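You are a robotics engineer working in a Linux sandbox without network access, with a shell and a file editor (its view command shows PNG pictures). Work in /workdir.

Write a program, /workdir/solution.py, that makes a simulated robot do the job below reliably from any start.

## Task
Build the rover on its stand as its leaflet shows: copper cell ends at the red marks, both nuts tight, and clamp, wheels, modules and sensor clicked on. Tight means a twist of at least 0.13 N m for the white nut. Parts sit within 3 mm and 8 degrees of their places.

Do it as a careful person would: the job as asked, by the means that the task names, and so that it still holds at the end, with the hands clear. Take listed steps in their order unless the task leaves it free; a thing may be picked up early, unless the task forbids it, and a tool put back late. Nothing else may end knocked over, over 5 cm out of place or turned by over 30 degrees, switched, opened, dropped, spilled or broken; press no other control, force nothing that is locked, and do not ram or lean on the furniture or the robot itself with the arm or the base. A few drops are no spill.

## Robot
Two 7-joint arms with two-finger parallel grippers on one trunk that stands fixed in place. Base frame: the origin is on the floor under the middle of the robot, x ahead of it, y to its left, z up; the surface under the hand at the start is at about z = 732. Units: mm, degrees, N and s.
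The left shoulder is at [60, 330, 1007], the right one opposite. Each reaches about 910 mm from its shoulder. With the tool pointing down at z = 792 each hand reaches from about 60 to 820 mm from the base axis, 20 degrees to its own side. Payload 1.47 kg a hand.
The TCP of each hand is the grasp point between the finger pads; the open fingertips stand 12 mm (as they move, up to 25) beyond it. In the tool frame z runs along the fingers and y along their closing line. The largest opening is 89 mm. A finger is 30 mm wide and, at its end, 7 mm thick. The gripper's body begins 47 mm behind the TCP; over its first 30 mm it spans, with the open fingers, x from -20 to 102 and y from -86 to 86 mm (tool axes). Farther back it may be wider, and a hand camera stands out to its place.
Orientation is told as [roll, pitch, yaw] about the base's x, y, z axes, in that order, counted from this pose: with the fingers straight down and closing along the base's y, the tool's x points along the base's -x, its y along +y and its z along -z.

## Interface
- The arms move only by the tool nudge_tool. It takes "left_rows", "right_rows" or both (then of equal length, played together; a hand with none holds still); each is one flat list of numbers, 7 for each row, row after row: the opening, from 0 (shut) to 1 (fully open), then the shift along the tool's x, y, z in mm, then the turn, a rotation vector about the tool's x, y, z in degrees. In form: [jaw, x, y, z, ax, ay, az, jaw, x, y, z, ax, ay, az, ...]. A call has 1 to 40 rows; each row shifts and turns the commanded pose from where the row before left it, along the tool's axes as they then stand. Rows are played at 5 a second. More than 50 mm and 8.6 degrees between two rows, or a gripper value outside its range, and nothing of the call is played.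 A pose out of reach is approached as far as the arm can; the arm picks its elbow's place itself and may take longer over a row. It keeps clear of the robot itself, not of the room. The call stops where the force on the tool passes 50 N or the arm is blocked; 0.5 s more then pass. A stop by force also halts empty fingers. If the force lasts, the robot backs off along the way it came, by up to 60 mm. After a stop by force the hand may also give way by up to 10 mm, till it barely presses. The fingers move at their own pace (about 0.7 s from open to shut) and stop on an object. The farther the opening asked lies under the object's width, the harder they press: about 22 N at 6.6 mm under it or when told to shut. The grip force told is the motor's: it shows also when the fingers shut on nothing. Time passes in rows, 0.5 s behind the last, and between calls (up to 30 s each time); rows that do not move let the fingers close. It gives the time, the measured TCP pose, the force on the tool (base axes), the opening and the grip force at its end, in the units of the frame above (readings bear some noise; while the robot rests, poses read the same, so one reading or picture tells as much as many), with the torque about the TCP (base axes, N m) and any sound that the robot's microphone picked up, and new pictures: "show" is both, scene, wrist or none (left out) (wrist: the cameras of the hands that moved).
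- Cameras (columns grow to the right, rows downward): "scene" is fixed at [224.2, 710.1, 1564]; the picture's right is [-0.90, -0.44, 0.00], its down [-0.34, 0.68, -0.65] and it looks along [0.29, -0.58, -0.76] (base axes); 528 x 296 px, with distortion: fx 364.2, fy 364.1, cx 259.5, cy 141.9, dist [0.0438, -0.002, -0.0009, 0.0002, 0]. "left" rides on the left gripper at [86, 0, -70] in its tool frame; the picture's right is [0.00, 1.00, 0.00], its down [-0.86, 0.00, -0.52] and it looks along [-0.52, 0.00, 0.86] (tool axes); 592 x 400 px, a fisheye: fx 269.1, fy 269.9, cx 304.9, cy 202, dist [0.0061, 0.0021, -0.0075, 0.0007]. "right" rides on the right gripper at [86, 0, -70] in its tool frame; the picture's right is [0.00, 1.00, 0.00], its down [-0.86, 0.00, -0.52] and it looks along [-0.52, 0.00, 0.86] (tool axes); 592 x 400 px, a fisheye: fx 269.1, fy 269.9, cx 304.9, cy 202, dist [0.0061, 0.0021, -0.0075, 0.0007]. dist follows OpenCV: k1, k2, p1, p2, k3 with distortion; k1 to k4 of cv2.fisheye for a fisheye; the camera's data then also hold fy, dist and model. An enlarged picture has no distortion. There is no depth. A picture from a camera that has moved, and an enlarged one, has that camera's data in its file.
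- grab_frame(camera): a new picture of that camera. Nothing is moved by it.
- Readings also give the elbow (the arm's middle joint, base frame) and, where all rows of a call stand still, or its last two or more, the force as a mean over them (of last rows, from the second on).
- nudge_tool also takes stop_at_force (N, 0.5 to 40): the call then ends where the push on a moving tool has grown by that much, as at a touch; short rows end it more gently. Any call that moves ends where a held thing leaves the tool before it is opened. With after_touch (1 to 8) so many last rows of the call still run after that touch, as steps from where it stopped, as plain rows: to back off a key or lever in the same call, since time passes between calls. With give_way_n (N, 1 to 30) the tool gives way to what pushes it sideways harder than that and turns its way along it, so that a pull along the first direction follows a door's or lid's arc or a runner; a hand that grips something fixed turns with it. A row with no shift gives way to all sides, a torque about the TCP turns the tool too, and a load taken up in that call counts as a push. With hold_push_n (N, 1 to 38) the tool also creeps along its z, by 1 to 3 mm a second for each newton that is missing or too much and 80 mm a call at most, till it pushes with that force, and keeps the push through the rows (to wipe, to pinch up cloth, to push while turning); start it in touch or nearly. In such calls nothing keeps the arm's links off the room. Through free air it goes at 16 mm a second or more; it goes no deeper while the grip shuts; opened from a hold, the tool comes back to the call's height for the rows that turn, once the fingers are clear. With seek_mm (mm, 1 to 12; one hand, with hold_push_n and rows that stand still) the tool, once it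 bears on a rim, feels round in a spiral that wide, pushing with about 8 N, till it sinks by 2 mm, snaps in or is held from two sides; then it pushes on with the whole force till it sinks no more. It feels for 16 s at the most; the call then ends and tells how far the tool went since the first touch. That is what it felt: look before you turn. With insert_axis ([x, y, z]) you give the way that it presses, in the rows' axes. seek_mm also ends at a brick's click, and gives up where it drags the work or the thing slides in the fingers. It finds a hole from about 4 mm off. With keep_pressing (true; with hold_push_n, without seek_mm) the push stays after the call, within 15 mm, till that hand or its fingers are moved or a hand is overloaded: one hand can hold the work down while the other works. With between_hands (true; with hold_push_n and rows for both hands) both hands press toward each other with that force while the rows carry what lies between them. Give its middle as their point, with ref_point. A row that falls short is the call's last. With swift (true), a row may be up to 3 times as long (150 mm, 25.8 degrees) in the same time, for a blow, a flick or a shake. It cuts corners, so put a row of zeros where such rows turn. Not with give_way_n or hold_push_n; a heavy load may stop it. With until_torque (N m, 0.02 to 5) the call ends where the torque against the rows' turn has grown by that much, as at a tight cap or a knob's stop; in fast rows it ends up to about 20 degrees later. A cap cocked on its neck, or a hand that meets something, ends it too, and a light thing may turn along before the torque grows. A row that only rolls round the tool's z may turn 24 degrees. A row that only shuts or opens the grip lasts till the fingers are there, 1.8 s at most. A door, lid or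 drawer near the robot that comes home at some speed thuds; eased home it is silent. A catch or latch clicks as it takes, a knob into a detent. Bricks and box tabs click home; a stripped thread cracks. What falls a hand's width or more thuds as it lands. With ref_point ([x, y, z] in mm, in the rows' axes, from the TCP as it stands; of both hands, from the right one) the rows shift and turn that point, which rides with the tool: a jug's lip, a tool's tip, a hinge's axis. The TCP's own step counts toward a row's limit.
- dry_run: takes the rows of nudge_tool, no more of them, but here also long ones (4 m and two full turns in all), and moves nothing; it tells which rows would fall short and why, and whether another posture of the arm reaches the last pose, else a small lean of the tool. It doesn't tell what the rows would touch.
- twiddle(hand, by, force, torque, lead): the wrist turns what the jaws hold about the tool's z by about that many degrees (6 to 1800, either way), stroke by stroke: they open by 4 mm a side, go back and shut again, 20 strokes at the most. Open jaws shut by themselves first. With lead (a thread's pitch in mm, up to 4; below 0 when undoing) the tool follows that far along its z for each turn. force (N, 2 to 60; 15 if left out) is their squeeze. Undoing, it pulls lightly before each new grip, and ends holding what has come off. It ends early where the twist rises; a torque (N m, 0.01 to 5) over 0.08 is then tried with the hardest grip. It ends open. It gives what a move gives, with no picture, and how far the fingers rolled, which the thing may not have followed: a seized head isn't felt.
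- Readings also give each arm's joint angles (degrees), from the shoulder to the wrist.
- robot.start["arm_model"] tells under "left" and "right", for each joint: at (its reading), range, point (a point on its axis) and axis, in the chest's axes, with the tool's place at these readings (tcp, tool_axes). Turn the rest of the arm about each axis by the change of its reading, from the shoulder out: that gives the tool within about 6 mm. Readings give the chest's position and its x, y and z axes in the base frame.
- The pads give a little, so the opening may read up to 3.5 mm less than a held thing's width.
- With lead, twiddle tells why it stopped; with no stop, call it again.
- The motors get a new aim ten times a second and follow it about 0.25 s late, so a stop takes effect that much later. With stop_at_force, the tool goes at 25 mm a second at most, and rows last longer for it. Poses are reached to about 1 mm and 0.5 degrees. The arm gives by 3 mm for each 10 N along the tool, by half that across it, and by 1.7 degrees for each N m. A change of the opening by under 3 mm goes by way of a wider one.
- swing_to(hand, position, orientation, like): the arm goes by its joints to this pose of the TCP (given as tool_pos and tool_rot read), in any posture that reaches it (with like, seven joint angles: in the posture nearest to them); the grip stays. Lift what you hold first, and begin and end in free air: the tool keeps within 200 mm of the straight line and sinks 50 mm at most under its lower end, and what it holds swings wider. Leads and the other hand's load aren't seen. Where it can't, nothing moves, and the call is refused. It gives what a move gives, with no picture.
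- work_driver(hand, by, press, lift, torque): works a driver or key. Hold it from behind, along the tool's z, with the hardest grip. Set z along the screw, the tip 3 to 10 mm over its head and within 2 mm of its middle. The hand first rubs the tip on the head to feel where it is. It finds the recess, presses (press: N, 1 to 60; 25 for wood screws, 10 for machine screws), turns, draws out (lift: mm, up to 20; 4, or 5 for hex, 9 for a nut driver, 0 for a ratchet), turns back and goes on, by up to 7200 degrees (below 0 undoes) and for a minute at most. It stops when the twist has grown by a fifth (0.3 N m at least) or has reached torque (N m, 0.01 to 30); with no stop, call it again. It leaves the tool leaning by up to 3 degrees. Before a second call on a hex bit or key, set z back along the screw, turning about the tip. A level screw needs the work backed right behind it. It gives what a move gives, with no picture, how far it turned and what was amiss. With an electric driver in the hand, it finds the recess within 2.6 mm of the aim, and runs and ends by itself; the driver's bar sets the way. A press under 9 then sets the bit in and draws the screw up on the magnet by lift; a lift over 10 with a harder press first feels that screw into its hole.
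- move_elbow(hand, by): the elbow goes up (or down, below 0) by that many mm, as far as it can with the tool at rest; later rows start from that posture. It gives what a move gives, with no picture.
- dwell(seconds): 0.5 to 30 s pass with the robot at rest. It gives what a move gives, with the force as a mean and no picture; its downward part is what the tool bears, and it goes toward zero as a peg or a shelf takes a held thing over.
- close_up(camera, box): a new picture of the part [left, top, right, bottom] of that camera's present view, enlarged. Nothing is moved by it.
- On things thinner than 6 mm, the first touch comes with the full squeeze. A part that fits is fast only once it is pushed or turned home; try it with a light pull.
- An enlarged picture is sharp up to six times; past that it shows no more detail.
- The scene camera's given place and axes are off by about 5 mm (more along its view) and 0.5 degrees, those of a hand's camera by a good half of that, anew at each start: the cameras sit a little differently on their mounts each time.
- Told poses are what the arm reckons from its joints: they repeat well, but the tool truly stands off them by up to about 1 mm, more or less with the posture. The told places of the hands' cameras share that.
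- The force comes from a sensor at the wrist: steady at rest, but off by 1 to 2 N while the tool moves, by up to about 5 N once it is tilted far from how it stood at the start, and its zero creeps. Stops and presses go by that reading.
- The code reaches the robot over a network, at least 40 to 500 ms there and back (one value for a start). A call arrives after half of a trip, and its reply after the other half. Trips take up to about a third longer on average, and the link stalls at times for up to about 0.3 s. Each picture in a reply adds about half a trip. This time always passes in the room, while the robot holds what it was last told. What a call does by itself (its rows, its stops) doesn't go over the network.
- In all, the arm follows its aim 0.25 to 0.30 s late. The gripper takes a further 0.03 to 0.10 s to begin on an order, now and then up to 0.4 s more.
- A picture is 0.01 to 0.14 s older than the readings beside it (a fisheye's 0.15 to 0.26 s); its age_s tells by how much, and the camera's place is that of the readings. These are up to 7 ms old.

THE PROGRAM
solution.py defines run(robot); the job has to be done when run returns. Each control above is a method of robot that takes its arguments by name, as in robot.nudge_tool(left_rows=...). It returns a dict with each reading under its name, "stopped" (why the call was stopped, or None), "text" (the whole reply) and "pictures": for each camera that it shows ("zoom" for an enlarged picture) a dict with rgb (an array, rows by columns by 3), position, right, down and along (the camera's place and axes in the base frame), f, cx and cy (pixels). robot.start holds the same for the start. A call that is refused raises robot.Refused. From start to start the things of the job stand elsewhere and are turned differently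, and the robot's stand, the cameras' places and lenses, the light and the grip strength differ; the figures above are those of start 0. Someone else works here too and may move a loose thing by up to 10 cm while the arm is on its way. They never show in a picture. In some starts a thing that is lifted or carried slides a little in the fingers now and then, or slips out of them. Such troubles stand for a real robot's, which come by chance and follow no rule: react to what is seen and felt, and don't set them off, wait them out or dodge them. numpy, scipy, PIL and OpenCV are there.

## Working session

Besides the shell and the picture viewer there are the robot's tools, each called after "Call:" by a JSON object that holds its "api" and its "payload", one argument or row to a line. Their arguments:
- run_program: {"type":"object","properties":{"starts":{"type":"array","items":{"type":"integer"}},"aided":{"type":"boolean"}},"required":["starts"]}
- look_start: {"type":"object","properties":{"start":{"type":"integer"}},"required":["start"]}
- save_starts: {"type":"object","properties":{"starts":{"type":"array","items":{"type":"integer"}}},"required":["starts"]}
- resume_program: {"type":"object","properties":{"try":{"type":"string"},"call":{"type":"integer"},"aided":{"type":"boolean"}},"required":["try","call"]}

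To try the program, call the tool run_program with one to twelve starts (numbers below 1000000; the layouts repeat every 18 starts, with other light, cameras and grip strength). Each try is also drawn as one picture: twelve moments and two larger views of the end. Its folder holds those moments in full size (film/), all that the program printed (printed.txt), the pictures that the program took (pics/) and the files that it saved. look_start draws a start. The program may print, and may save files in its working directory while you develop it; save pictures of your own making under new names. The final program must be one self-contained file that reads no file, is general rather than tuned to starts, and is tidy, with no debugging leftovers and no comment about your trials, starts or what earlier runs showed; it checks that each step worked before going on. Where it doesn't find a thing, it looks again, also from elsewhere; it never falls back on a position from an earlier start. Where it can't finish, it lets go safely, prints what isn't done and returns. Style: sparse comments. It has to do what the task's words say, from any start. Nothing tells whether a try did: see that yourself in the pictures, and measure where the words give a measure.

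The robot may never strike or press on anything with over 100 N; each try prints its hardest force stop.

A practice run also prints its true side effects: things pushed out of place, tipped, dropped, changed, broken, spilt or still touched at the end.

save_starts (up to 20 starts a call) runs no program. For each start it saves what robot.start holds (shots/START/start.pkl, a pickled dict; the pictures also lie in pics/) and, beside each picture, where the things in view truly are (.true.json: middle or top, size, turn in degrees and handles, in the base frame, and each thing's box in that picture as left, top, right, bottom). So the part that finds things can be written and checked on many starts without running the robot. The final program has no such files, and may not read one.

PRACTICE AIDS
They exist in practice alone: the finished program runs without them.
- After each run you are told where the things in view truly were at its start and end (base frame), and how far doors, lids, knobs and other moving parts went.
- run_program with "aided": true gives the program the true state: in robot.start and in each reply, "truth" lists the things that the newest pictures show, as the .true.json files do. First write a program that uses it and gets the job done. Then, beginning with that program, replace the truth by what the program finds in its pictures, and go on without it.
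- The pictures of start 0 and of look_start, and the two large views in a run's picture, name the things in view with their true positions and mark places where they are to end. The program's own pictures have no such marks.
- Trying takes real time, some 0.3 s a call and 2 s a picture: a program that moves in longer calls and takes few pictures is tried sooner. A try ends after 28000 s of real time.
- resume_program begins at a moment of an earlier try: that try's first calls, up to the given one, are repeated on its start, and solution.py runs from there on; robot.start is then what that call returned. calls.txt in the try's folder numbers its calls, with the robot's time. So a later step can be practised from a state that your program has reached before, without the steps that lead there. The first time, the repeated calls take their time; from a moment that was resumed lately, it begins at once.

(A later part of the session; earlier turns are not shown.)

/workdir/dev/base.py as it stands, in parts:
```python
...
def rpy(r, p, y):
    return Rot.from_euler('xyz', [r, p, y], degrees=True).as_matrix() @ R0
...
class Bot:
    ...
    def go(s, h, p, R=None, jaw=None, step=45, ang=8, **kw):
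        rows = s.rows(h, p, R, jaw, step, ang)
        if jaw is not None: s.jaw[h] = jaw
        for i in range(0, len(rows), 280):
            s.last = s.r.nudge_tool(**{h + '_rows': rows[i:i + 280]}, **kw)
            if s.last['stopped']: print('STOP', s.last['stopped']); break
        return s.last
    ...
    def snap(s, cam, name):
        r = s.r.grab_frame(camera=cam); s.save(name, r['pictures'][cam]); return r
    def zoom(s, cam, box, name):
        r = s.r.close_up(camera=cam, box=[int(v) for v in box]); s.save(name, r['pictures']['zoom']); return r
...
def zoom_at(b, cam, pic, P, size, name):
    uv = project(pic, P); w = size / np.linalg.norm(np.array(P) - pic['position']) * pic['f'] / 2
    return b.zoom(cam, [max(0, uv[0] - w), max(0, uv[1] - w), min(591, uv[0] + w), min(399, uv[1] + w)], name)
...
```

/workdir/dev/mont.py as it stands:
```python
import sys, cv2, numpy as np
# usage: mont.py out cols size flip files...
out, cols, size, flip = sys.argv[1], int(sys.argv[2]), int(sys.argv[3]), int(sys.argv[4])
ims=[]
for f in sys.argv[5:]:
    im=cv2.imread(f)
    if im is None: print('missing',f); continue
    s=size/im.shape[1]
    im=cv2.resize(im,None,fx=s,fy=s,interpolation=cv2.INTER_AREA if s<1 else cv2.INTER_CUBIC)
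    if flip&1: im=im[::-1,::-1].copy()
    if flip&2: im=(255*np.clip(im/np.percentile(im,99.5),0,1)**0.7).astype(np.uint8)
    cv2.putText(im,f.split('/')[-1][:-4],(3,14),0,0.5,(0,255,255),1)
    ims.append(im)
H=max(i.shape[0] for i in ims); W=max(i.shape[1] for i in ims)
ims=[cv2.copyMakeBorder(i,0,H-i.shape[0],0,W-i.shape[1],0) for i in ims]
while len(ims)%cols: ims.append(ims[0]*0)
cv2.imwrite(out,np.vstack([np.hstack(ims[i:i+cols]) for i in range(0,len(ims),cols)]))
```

View /tmp/a.png

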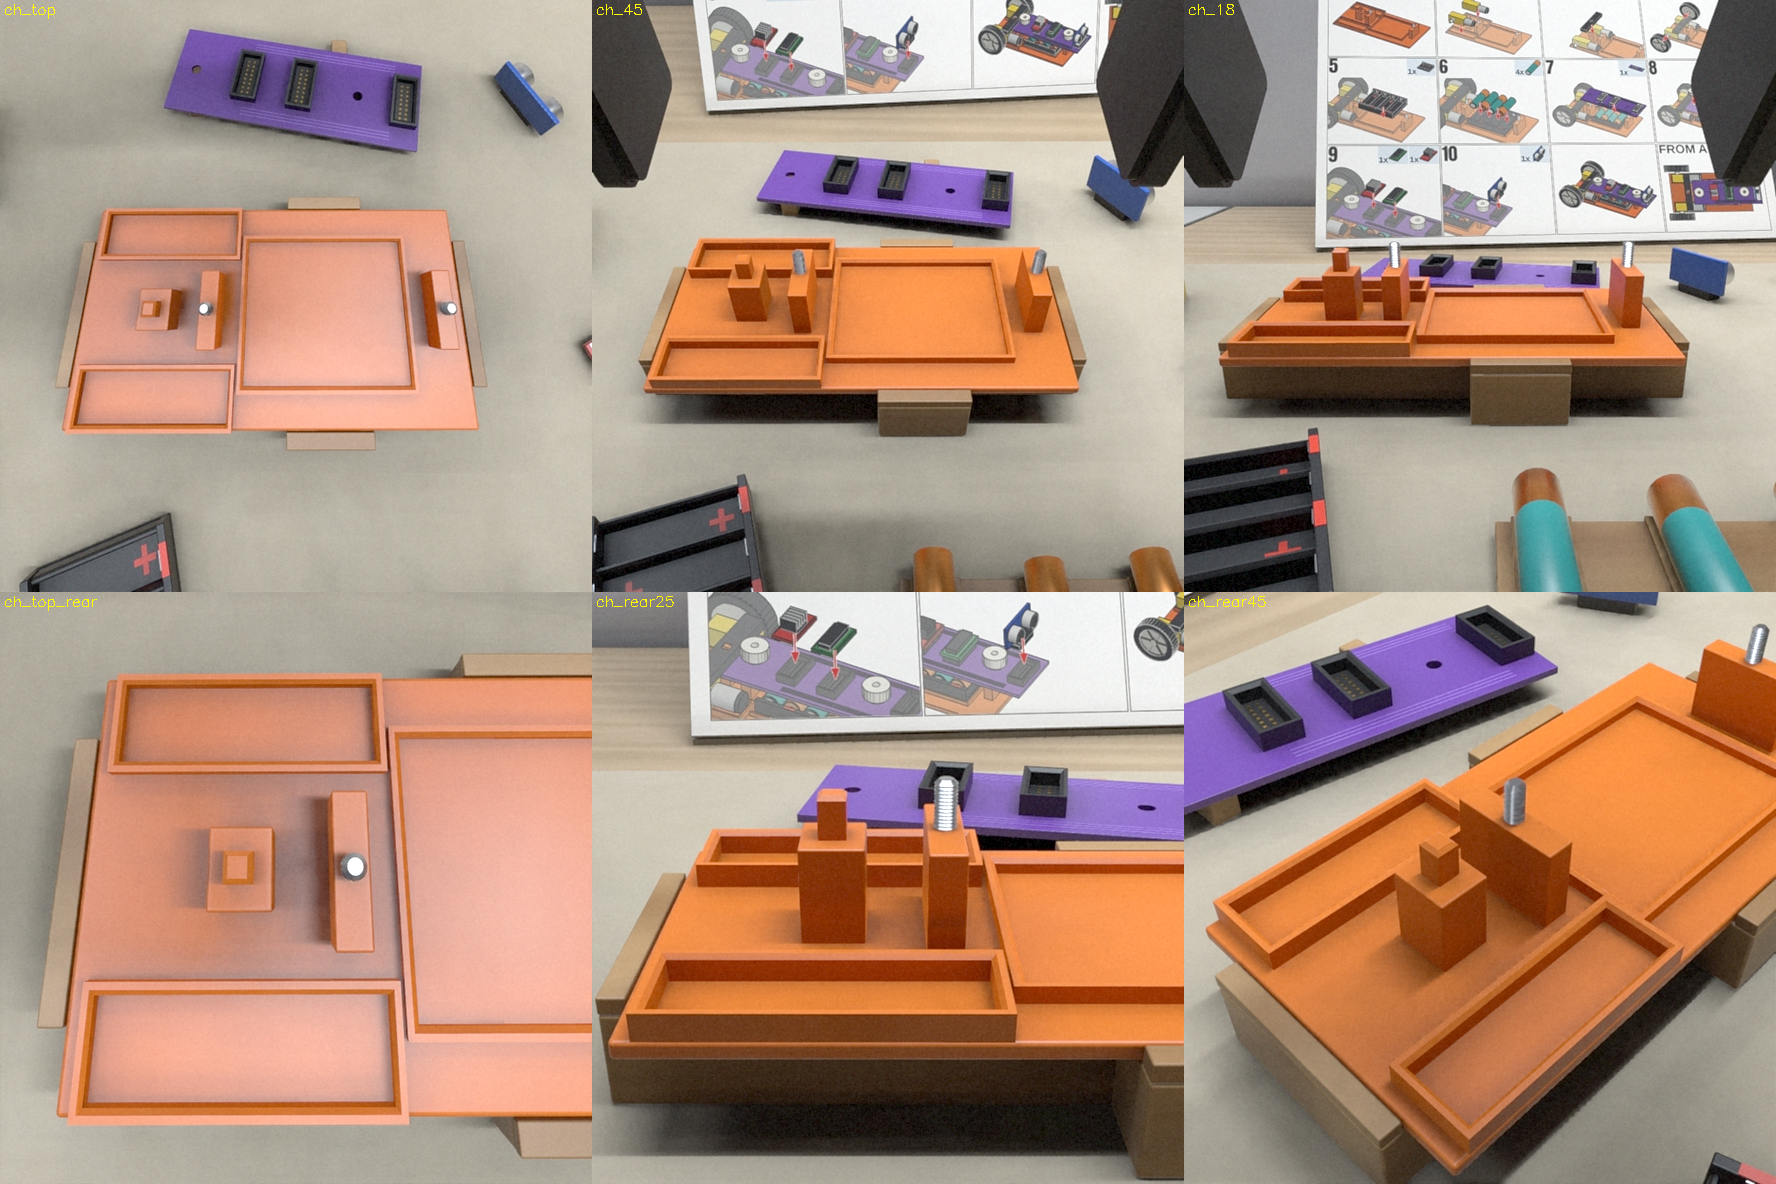

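View /tmp/b.png

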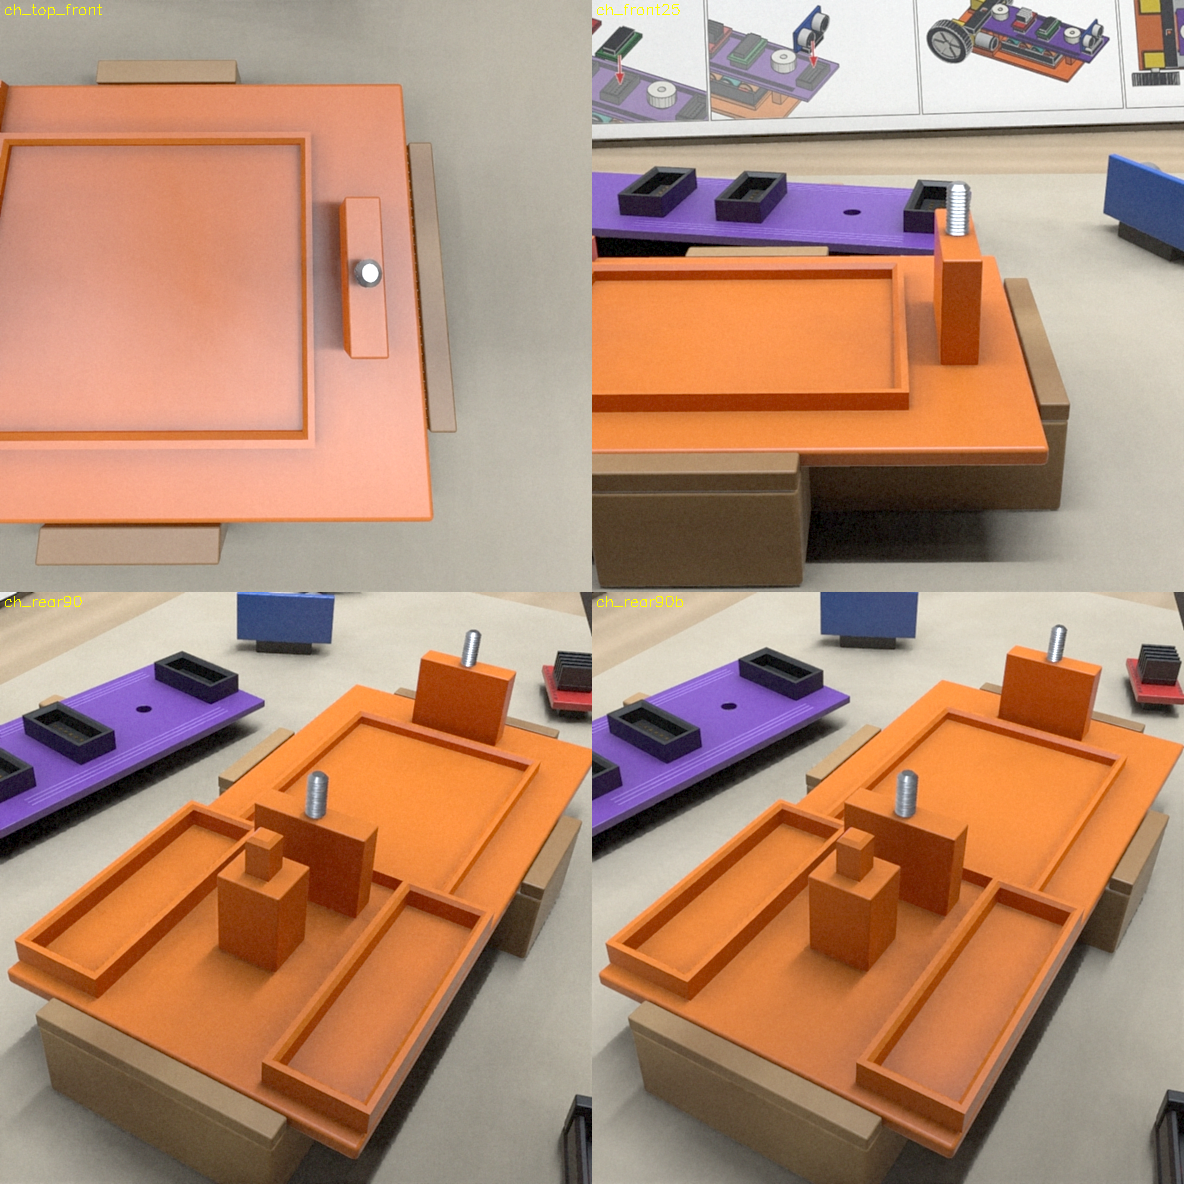

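```bash
cd /workdir; R=runs/004_start0; python3 dev/mont.py /tmp/a.png 3 500 3 $R/{motor,wheel,clamp}_{top,a,b}.png;python3 dev/mont.py /tmp/b.png 3 560 3 $R/{holder,cells,deck}_{top,a,b}.png; python3 dev/mont.py /tmp/c.png 4 400 3 $R/{nut,driver,ctrl,sensor}_top.png $R/{nut,driver,ctrl,sensor}_a.png $R/{nut,driver,ctrl,sensor}_b.png
```

```text
(no output)
```

View /tmp/a.png

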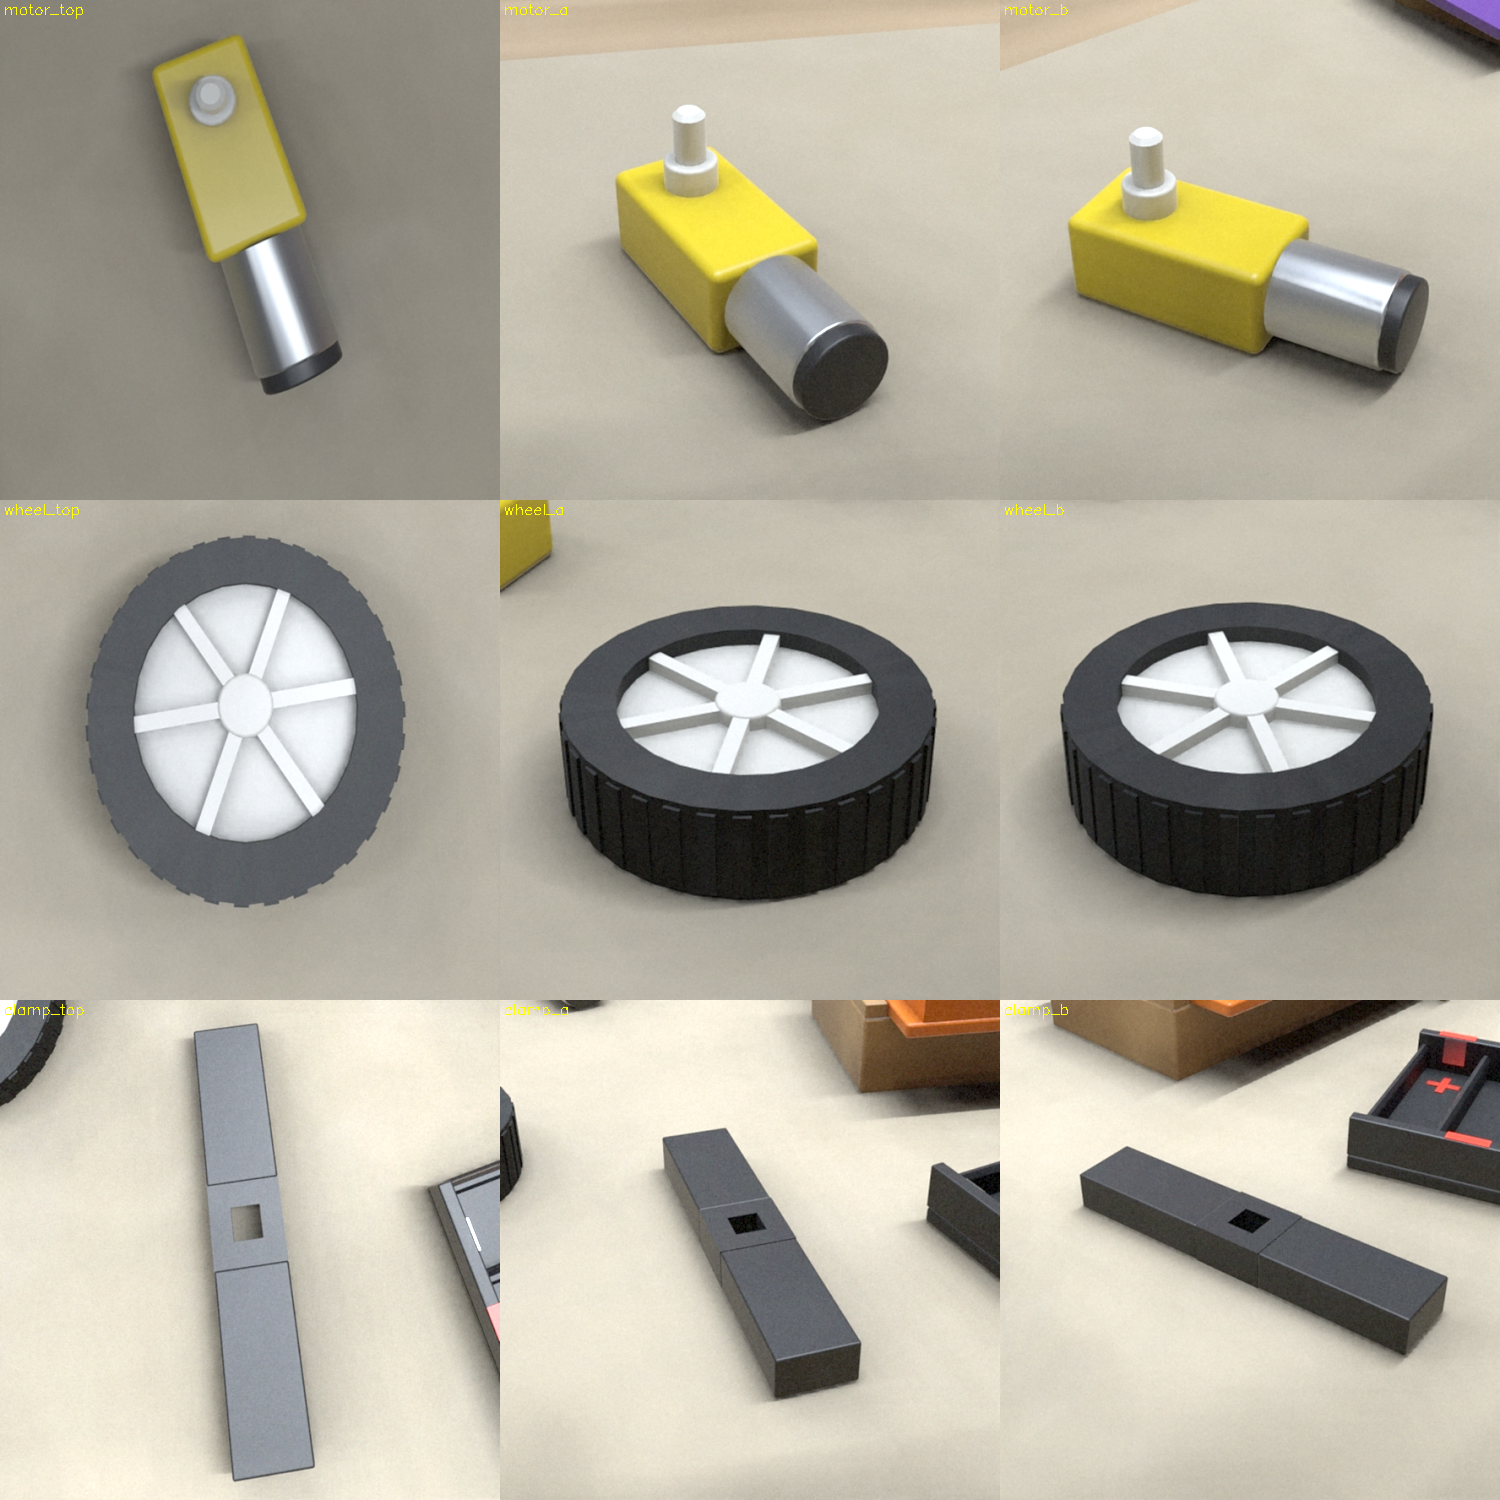

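View /tmp/b.png

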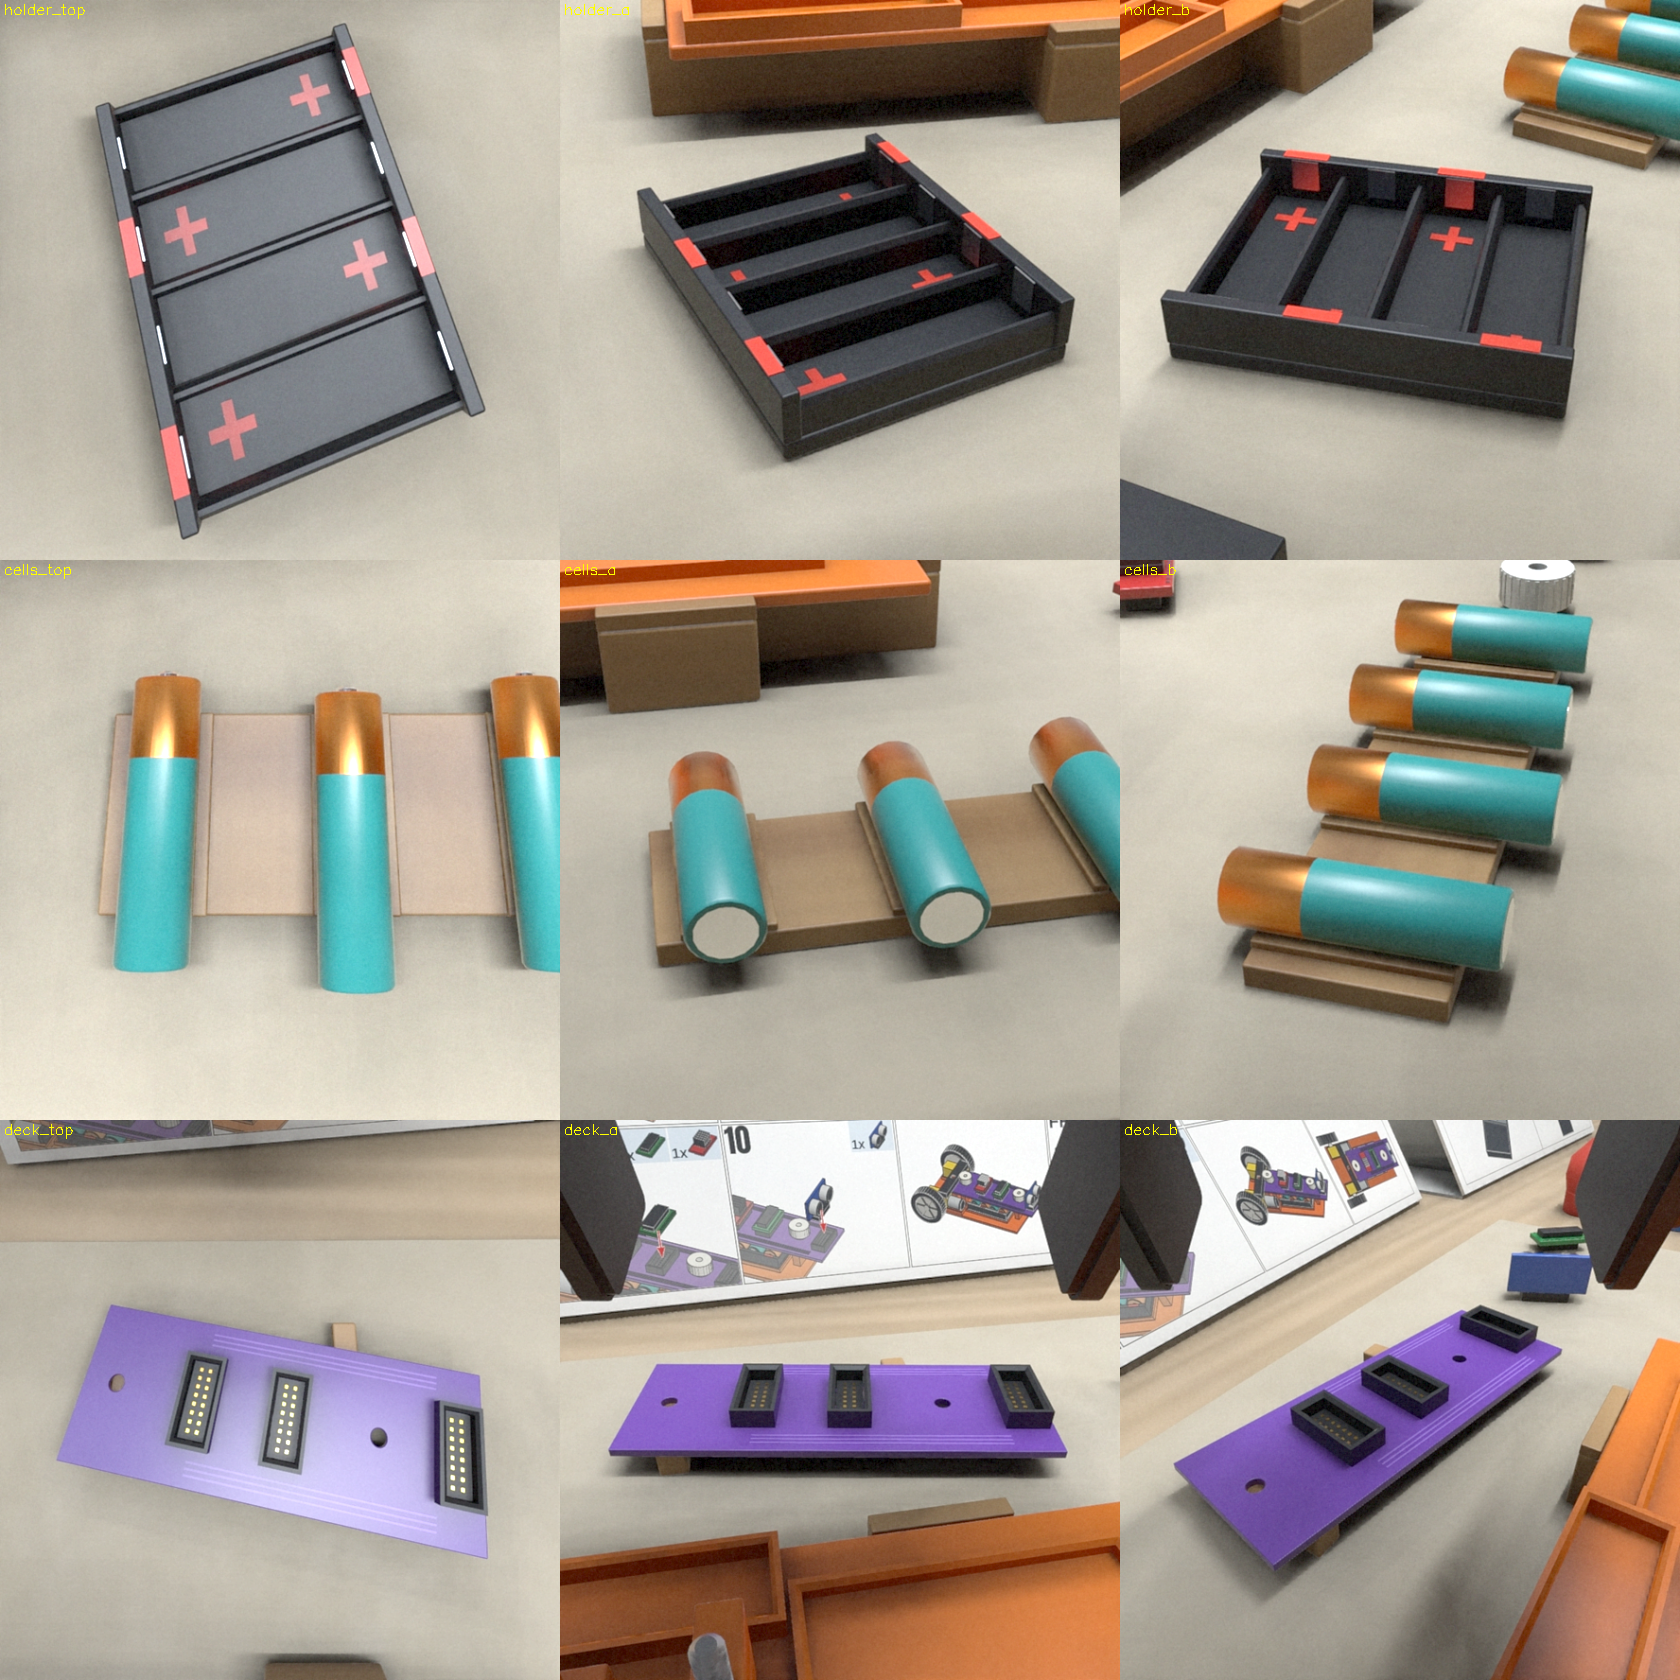

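View /tmp/c.png

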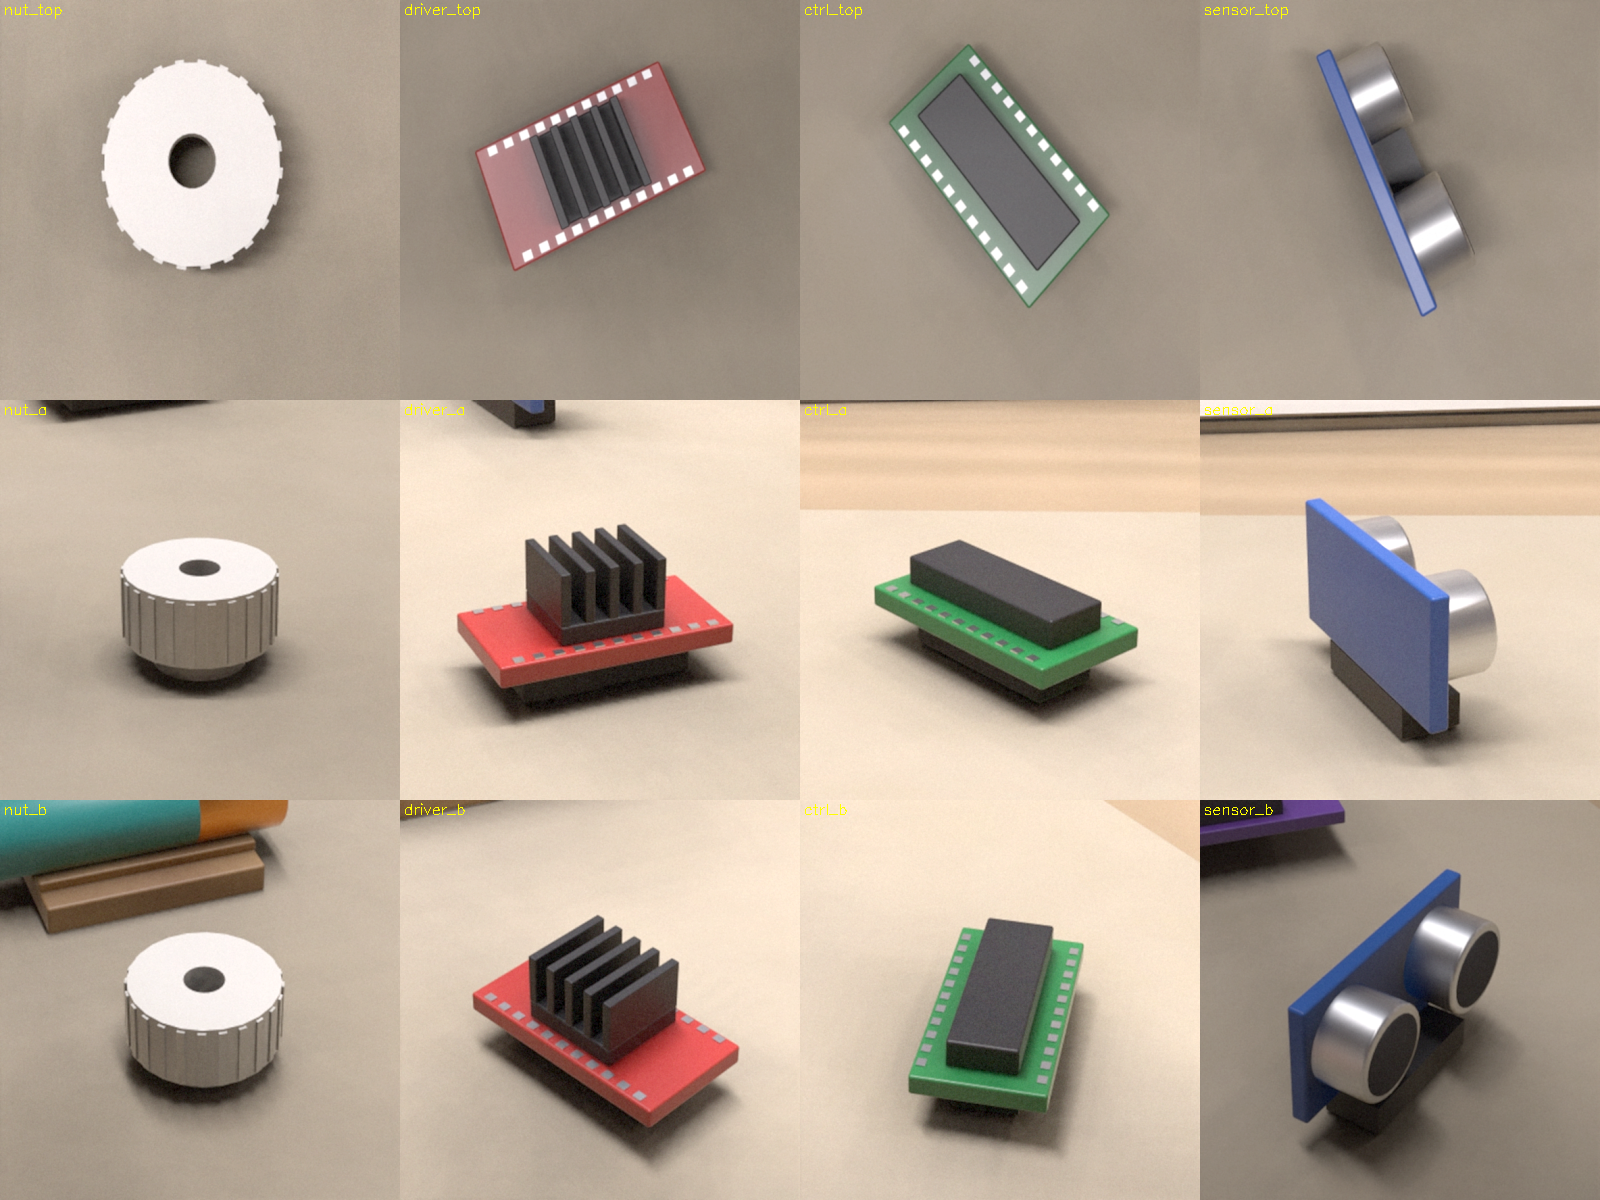

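```bash
cd /workdir
cat dev/base.py > solution.py; cat >> solution.py <<'EOF'
def run(robot):
    b = Bot(robot)
    b.go('right', [480, -100, 950], rpy(0, 0, 0))
    def pr(t):
        print(t, b.last['time_s'], b.last['right_tool_pos'], b.last['right_tool_rot'], b.last['right_finger_gap'], b.last['right_force'])
    pr('a')
    for i in range(3):
        b.last = robot.dwell(seconds=0.5); pr('dwell')
    for d in (0, 0, 0.2, 0.2, 0.2, -0.6, 5, -5, 30, -30):
        b.last = robot.nudge_tool(right_rows=[1, d, 0, 0, 0, 0, 0]); pr('x %s' % d)
    print(b.last['text']); print(b.last.keys())
    print(robot.dry_run(right_rows=[1, -500, 0, 0, 0, 0, 0]))
    print(robot.dry_run(right_rows=[1, -50, 0, 0, 0, 0, 0]))
    r = robot.swing_to(hand='left', position=[480, 200, 950], orientation=[0, -58, -90 + 360], like=[70, -30, -40, 122, -19, 82, 100]); b.last = r
    print(r['text'])
    pic = b.snap('left', 'f_side')['pictures']['left']
    zoom_at(b, 'left', pic, [450, -100, 1030], 300, 'side')
    for j in (1, 0):
        b.last = robot.nudge_tool(right_rows=[j, 0, 0, 0, 0, 0, 0] * 6); b.jaw['right'] = j; pr('jaw')
        zoom_at(b, 'left', pic, [480, -100, 980], 130, 'side_z%d' % j)
    b.go('right', [480, -100, 950], rpy(0, 0, -90))
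    for j in (1, 0.6, 0.25, 0):
        b.last = robot.nudge_tool(right_rows=[j, 0, 0, 0, 0, 0, 0] * 6); b.jaw['right'] = j; pr('jaw')
        zoom_at(b, 'left', pic, [480, -100, 1000], 200, 'front_%d' % (j * 100))
        b.zoom('right', [170, 170, 440, 399], 'own_%d' % (j * 100))
    zoom_at(b, 'left', pic, [480, -100, 1080], 380, 'front_all')
EOF
```

```text
(no output)
```

Call:
{"api": "run_program", "payload": {
  "starts": [0,1]
}}

```text
start 0: the program ran to its end; ended at 40 s after 37 calls; force stops 0; side effects: none; picture: runs/005_start0/film.png
truly, at the start (base frame, mm): gear motor middle [579.0, 280.0, 749.0], turned -159.0 degrees; gear motor middle [543.0, 374.0, 749.0], turned 53.0 degrees; battery holder middle [380.0, 161.0, 739.0], turned -162.0 degrees; dry cell middle [371.0, 73.0, 744.0], turned -90.0 degrees; dry cell middle [368.0, 35.0, 744.0], turned -90.0 degrees; dry cell middle [371.0, -3.0, 744.0], turned -90.0 degrees; dry cell middle [371.0, -43.0, 744.0], turned -90.0 degrees; deck board middle [622.0, 89.0, 747.0], turned -100.0 degrees; motor clamp middle [400.0, 241.0, 736.0], turned -83.0 degrees; rover wheel middle [332.0, 334.0, 740.0], turned 50.0 degrees; rover wheel middle [448.0, 317.0, 740.0], turned -141.0 degrees; white nut middle [366.0, -89.0, 739.0], turned -171.0 degrees; white nut middle [359.0, -143.0, 739.0], turned -110.0 degrees; driver module middle [484.0, -73.0, 742.0], turned 24.0 degrees; controller module middle [634.0, -138.0, 739.0], turned 133.0 degrees; range sensor middle [613.0, -54.0, 746.0], turned -62.0 degrees
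truly, at the end (base frame, mm): gear motor middle [579.0, 280.0, 749.0], turned -159.0 degrees; gear motor middle [543.0, 374.0, 749.0], turned 53.0 degrees; battery holder middle [380.0, 161.0, 739.0], turned -162.0 degrees; dry cell middle [371.0, 73.0, 744.0], turned -90.0 degrees; dry cell middle [368.0, 35.0, 744.0], turned -90.0 degrees; dry cell middle [371.0, -3.0, 744.0], turned -90.0 degrees; dry cell middle [371.0, -43.0, 744.0], turned -90.0 degrees; deck board middle [622.0, 89.0, 747.0], turned -100.0 degrees; motor clamp middle [400.0, 241.0, 736.0], turned -83.0 degrees; rover wheel middle [332.0, 334.0, 740.0], turned 50.0 degrees; rover wheel middle [448.0, 317.0, 740.0], turned -141.0 degrees; white nut middle [366.0, -89.0, 739.0], turned -171.0 degrees; white nut middle [359.0, -143.0, 739.0], turned -110.0 degrees; driver module middle [484.0, -73.0, 742.0], turned 24.0 degrees; controller module middle [634.0, -138.0, 739.0], turned 133.0 degrees; range sensor middle [613.0, -54.0, 746.0], turned -62.0 degrees
7, -39.7, 122.4, -19.1, 82.6, -143.6]
left_elbow: [51.0, 449.1, 1280.0]
right_tool_pos: [479.8, -100.2, 950.4]
right_tool_rot: [0.0, 0.0, 0.0]
right_force: [0.5, -0.1, 0.5]
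right_ft_torque: [0.02, 0.06, 0.0]
right_finger_gap: 88.7
right_grasp_force: 0.1
right_joint angles: [26.9, 2.7, 1.8, 116.6, -0.1, 60.7, -151.3]
right_elbow: [118.0, -299.2, 1297.0]
right joints allow a turn about the tool's z of: [320.0, -20.0]
chest position: [0.2, -0.1, 1007.0]
chest axes: [[1.0, 0.0, -0.0001], [0.0, 1.0, 0.0], [0.0001, 0.0, 1.0]]
dict_keys(['stopped', 'text', 'time_s', 'left_tool_pos', 'left_tool_rot', 'left_force', 'left_ft_torque', 'left_finger_gap', 'left_grasp_force', 'left_joint angles', 'left_elbow', 'right_tool_pos', 'right_tool_rot', 'right_force', 'right_ft_torque', 'right_finger_gap', 'right_grasp_force', 'right_joint angles', 'right_elbow', "right joints allow a turn about the tool's z of", 'chest position', 'chest axes', 'pictures'])
{'stopped': None, 'text': 'right hand would fall short: row 1 (row 1: the arm is stretched; short by 262.0 mm and 0.0 degrees; no clear posture reaches the last pose from here)', 'right hand would fall short': 'row 1 (row 1: the arm is stretched; short by 262.0 mm and 0.0 degrees; no clear posture reaches the last pose from here)', 'pictures': {}}
{'stopped': None, 'text': 'every row is in reach', 'every row is in reach': '', 'pictures': {}}
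time_s: 19.3
left_tool_pos: [480.0, 200.3, 950.3]
left_tool_rot: [-0.2, -58.0, -90.0]
left_force: [1.6, -0.4, -0.3]
left_ft_torque: [0.0, 0.13, -0.2]
left_finger_gap: 88.7
left_grasp_force: 0.2
left_joint angles: [88.0, -40.6, -87.5, 134.9, 23.4, 48.7, 75.1]
left_elbow: [105.9, 521.1, 1231.0]
right_tool_pos: [479.4, -100.3, 950.2]
right_tool_rot: [0.0, 0.0, 0.0]
right_force: [0.2, -0.2, 0.1]
right_ft_torque: [0.04, 0.02, 0.0]
right_finger_gap: 88.7
right_grasp_force: 0.1
right_joint angles: [27.0, 2.6, 1.8, 116.8, -0.1, 60.6, -151.3]
right_elbow: [118.0, -299.2, 1297.0]
chest position: [0.2, -0.1, 1007.0]
chest axes: [[1.0, 0.0, 0.0], [0.0, 1.0, 0.0], [0.0, 0.0, 1.0]]
jaw 21.8 [479.5, -100.3, 950.1] [0.0, 0.0, 0.0] 88.7 [0.2, -0.1, -0.1]
jaw 24.6 [479.5, -100.3, 950.1] [0.0, 0.0, 0.0] 0.0 [0.0, -0.1, 0.1]
jaw 30.5 [479.6, -100.3, 950.2] [0.0, -0.1, -90.1] 88.7 [0.1, 0.0, 0.3]
jaw 33.4 [479.6, -100.3, 950.1] [0.0, -0.1, -90.1] 52.8 [0.3, 0.2, 0.2]
jaw 36.4 [479.6, -100.3, 950.2] [0.0, -0.1, -90.1] 22.0 [0.3, 0.2, 0.4]
jaw 39.1 [479.6, -100.3, 950.1] [0.0, -0.1, -90.1] 0.0 [0.2, 0.0, 0.2]

start 1: the program ran to its end; ended at 46 s after 37 calls; force stops 0; side effects: none; picture: runs/005_start1/film.png
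truly, at the start (base frame, mm): gear motor middle [676.0, 108.0, 749.0], turned -23.0 degrees; gear motor middle [707.0, 184.0, 749.0], turned 82.0 degrees; battery holder middle [484.0, -10.0, 739.0], turned 151.0 degrees; dry cell middle [471.0, -77.0, 744.0], turned -90.0 degrees; dry cell middle [471.0, -117.0, 744.0], turned -90.0 degrees; dry cell middle [483.0, -171.0, 746.0], turned 178.0 degrees; dry cell middle [427.0, -212.0, 739.0], turned 120.0 degrees; deck board middle [741.0, -100.0, 747.0], turned -88.0 degrees; motor clamp middle [482.0, 78.0, 736.0], turned -117.0 degrees; rover wheel middle [462.0, 212.0, 740.0], turned -143.0 degrees; rover wheel middle [586.0, 131.0, 740.0], turned -71.0 degrees; white nut middle [430.0, -279.0, 739.0], turned -144.0 degrees; white nut middle [583.0, -270.0, 739.0], turned -173.0 degrees; driver module middle [563.0, -205.0, 742.0], turned -166.0 degrees; controller module middle [674.0, -224.0, 739.0], turned 71.0 degrees; range sensor middle [779.0, -288.0, 746.0], turned 178.0 degrees
truly, at the end (base frame, mm): gear motor middle [676.0, 108.0, 749.0], turned -23.0 degrees; gear motor middle [707.0, 184.0, 749.0], turned 82.0 degrees; battery holder middle [484.0, -10.0, 739.0], turned 151.0 degrees; dry cell middle [471.0, -77.0, 744.0], turned -90.0 degrees; dry cell middle [471.0, -117.0, 744.0], turned -90.0 degrees; dry cell middle [483.0, -171.0, 746.0], turned 178.0 degrees; dry cell middle [427.0, -212.0, 739.0], turned 120.0 degrees; deck board middle [741.0, -100.0, 747.0], turned -88.0 degrees; motor clamp middle [482.0, 78.0, 736.0], turned -117.0 degrees; rover wheel middle [462.0, 212.0, 740.0], turned -143.0 degrees; rover wheel middle [586.0, 131.0, 740.0], turned -71.0 degrees; white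 nut middle [430.0, -279.0, 739.0], turned -144.0 degrees; white nut middle [583.0, -270.0, 739.0], turned -173.0 degrees; driver module middle [563.0, -205.0, 742.0], turned -166.0 degrees; controller module middle [674.0, -224.0, 739.0], turned 71.0 degrees; range sensor middle [779.0, -288.0, 746.0], turned 178.0 degrees
-21.7, 116.9, -7.9, 83.4, -138.5]
left_elbow: [46.0, 393.9, 1297.1]
right_tool_pos: [479.7, -100.1, 950.6]
right_tool_rot: [0.1, -0.1, 0.1]
right_force: [-0.2, 0.0, -0.1]
right_ft_torque: [0.02, -0.03, -0.01]
right_finger_gap: 88.8
right_grasp_force: 0.2
right_joint angles: [100.0, 8.6, -74.1, 116.6, 9.5, 61.2, -158.7]
right_elbow: [99.9, -263.9, 1295.0]
right joints allow a turn about the tool's z of: [360.0, -20.0]
chest position: [0.1, -0.0, 1007.0]
chest axes: [[1.0, 0.0, 0.0], [0.0, 1.0, 0.0], [0.0, 0.0, 1.0]]
dict_keys(['stopped', 'text', 'time_s', 'left_tool_pos', 'left_tool_rot', 'left_force', 'left_ft_torque', 'left_finger_gap', 'left_grasp_force', 'left_joint angles', 'left_elbow', 'right_tool_pos', 'right_tool_rot', 'right_force', 'right_ft_torque', 'right_finger_gap', 'right_grasp_force', 'right_joint angles', 'right_elbow', "right joints allow a turn about the tool's z of", 'chest position', 'chest axes', 'pictures'])
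{'stopped': None, 'text': 'right hand would fall short: row 1 (row 1: the arm is stretched; short by 262.0 mm and 0.0 degrees; no clear posture reaches the last pose from here)', 'right hand would fall short': 'row 1 (row 1: the arm is stretched; short by 262.0 mm and 0.0 degrees; no clear posture reaches the last pose from here)', 'pictures': {}}
{'stopped': None, 'text': 'every row is in reach', 'every row is in reach': '', 'pictures': {}}
time_s: 22.1
left_tool_pos: [479.9, 200.1, 949.8]
left_tool_rot: [0.0, -57.9, -90.1]
left_force: [0.5, 0.4, 0.4]
left_ft_torque: [0.02, 0.02, -0.11]
left_finger_gap: 88.8
left_grasp_force: 0.1
left_joint angles: [88.0, -40.9, -87.4, 135.0, 23.1, 48.4, 75.3]
left_elbow: [106.1, 521.9, 1230.1]
right_tool_pos: [479.7, -100.1, 950.4]
right_tool_rot: [0.1, -0.1, 0.1]
right_force: [-0.3, -0.3, 0.2]
right_ft_torque: [0.05, -0.05, 0.0]
right_finger_gap: 88.8
right_grasp_force: 0.2
right_joint angles: [100.0, 8.5, -74.1, 116.7, 9.4, 61.2, -158.6]
right_elbow: [99.9, -263.9, 1295.0]
chest position: [0.1, -0.0, 1007.0]
chest axes: [[1.0, 0.0, 0.0], [0.0, 1.0, 0.0], [0.0, 0.0, 1.0]]
jaw 25.1 [479.7, -100.2, 950.5] [0.1, -0.1, 0.1] 88.8 [-0.1, -0.2, 0.2]
jaw 28.2 [479.7, -100.2, 950.5] [0.1, -0.1, 0.1] 0.0 [-0.3, -0.1, 0.2]
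jaw 34.6 [480.1, -100.2, 950.2] [0.0, 0.1, -90.1] 88.8 [0.0, -0.1, 0.2]
jaw 38.0 [480.1, -100.2, 950.2] [0.0, 0.1, -90.1] 52.9 [-0.1, 0.1, 0.1]
jaw 41.4 [480.1, -100.2, 950.2] [0.0, 0.1, -90.1] 22.1 [-0.2, 0.1, 0.0]
jaw 44.6 [480.1, -100.2, 950.2] [0.0, 0.1, -90.1] 0.0 [0.0, 0.1, 0.1]
```

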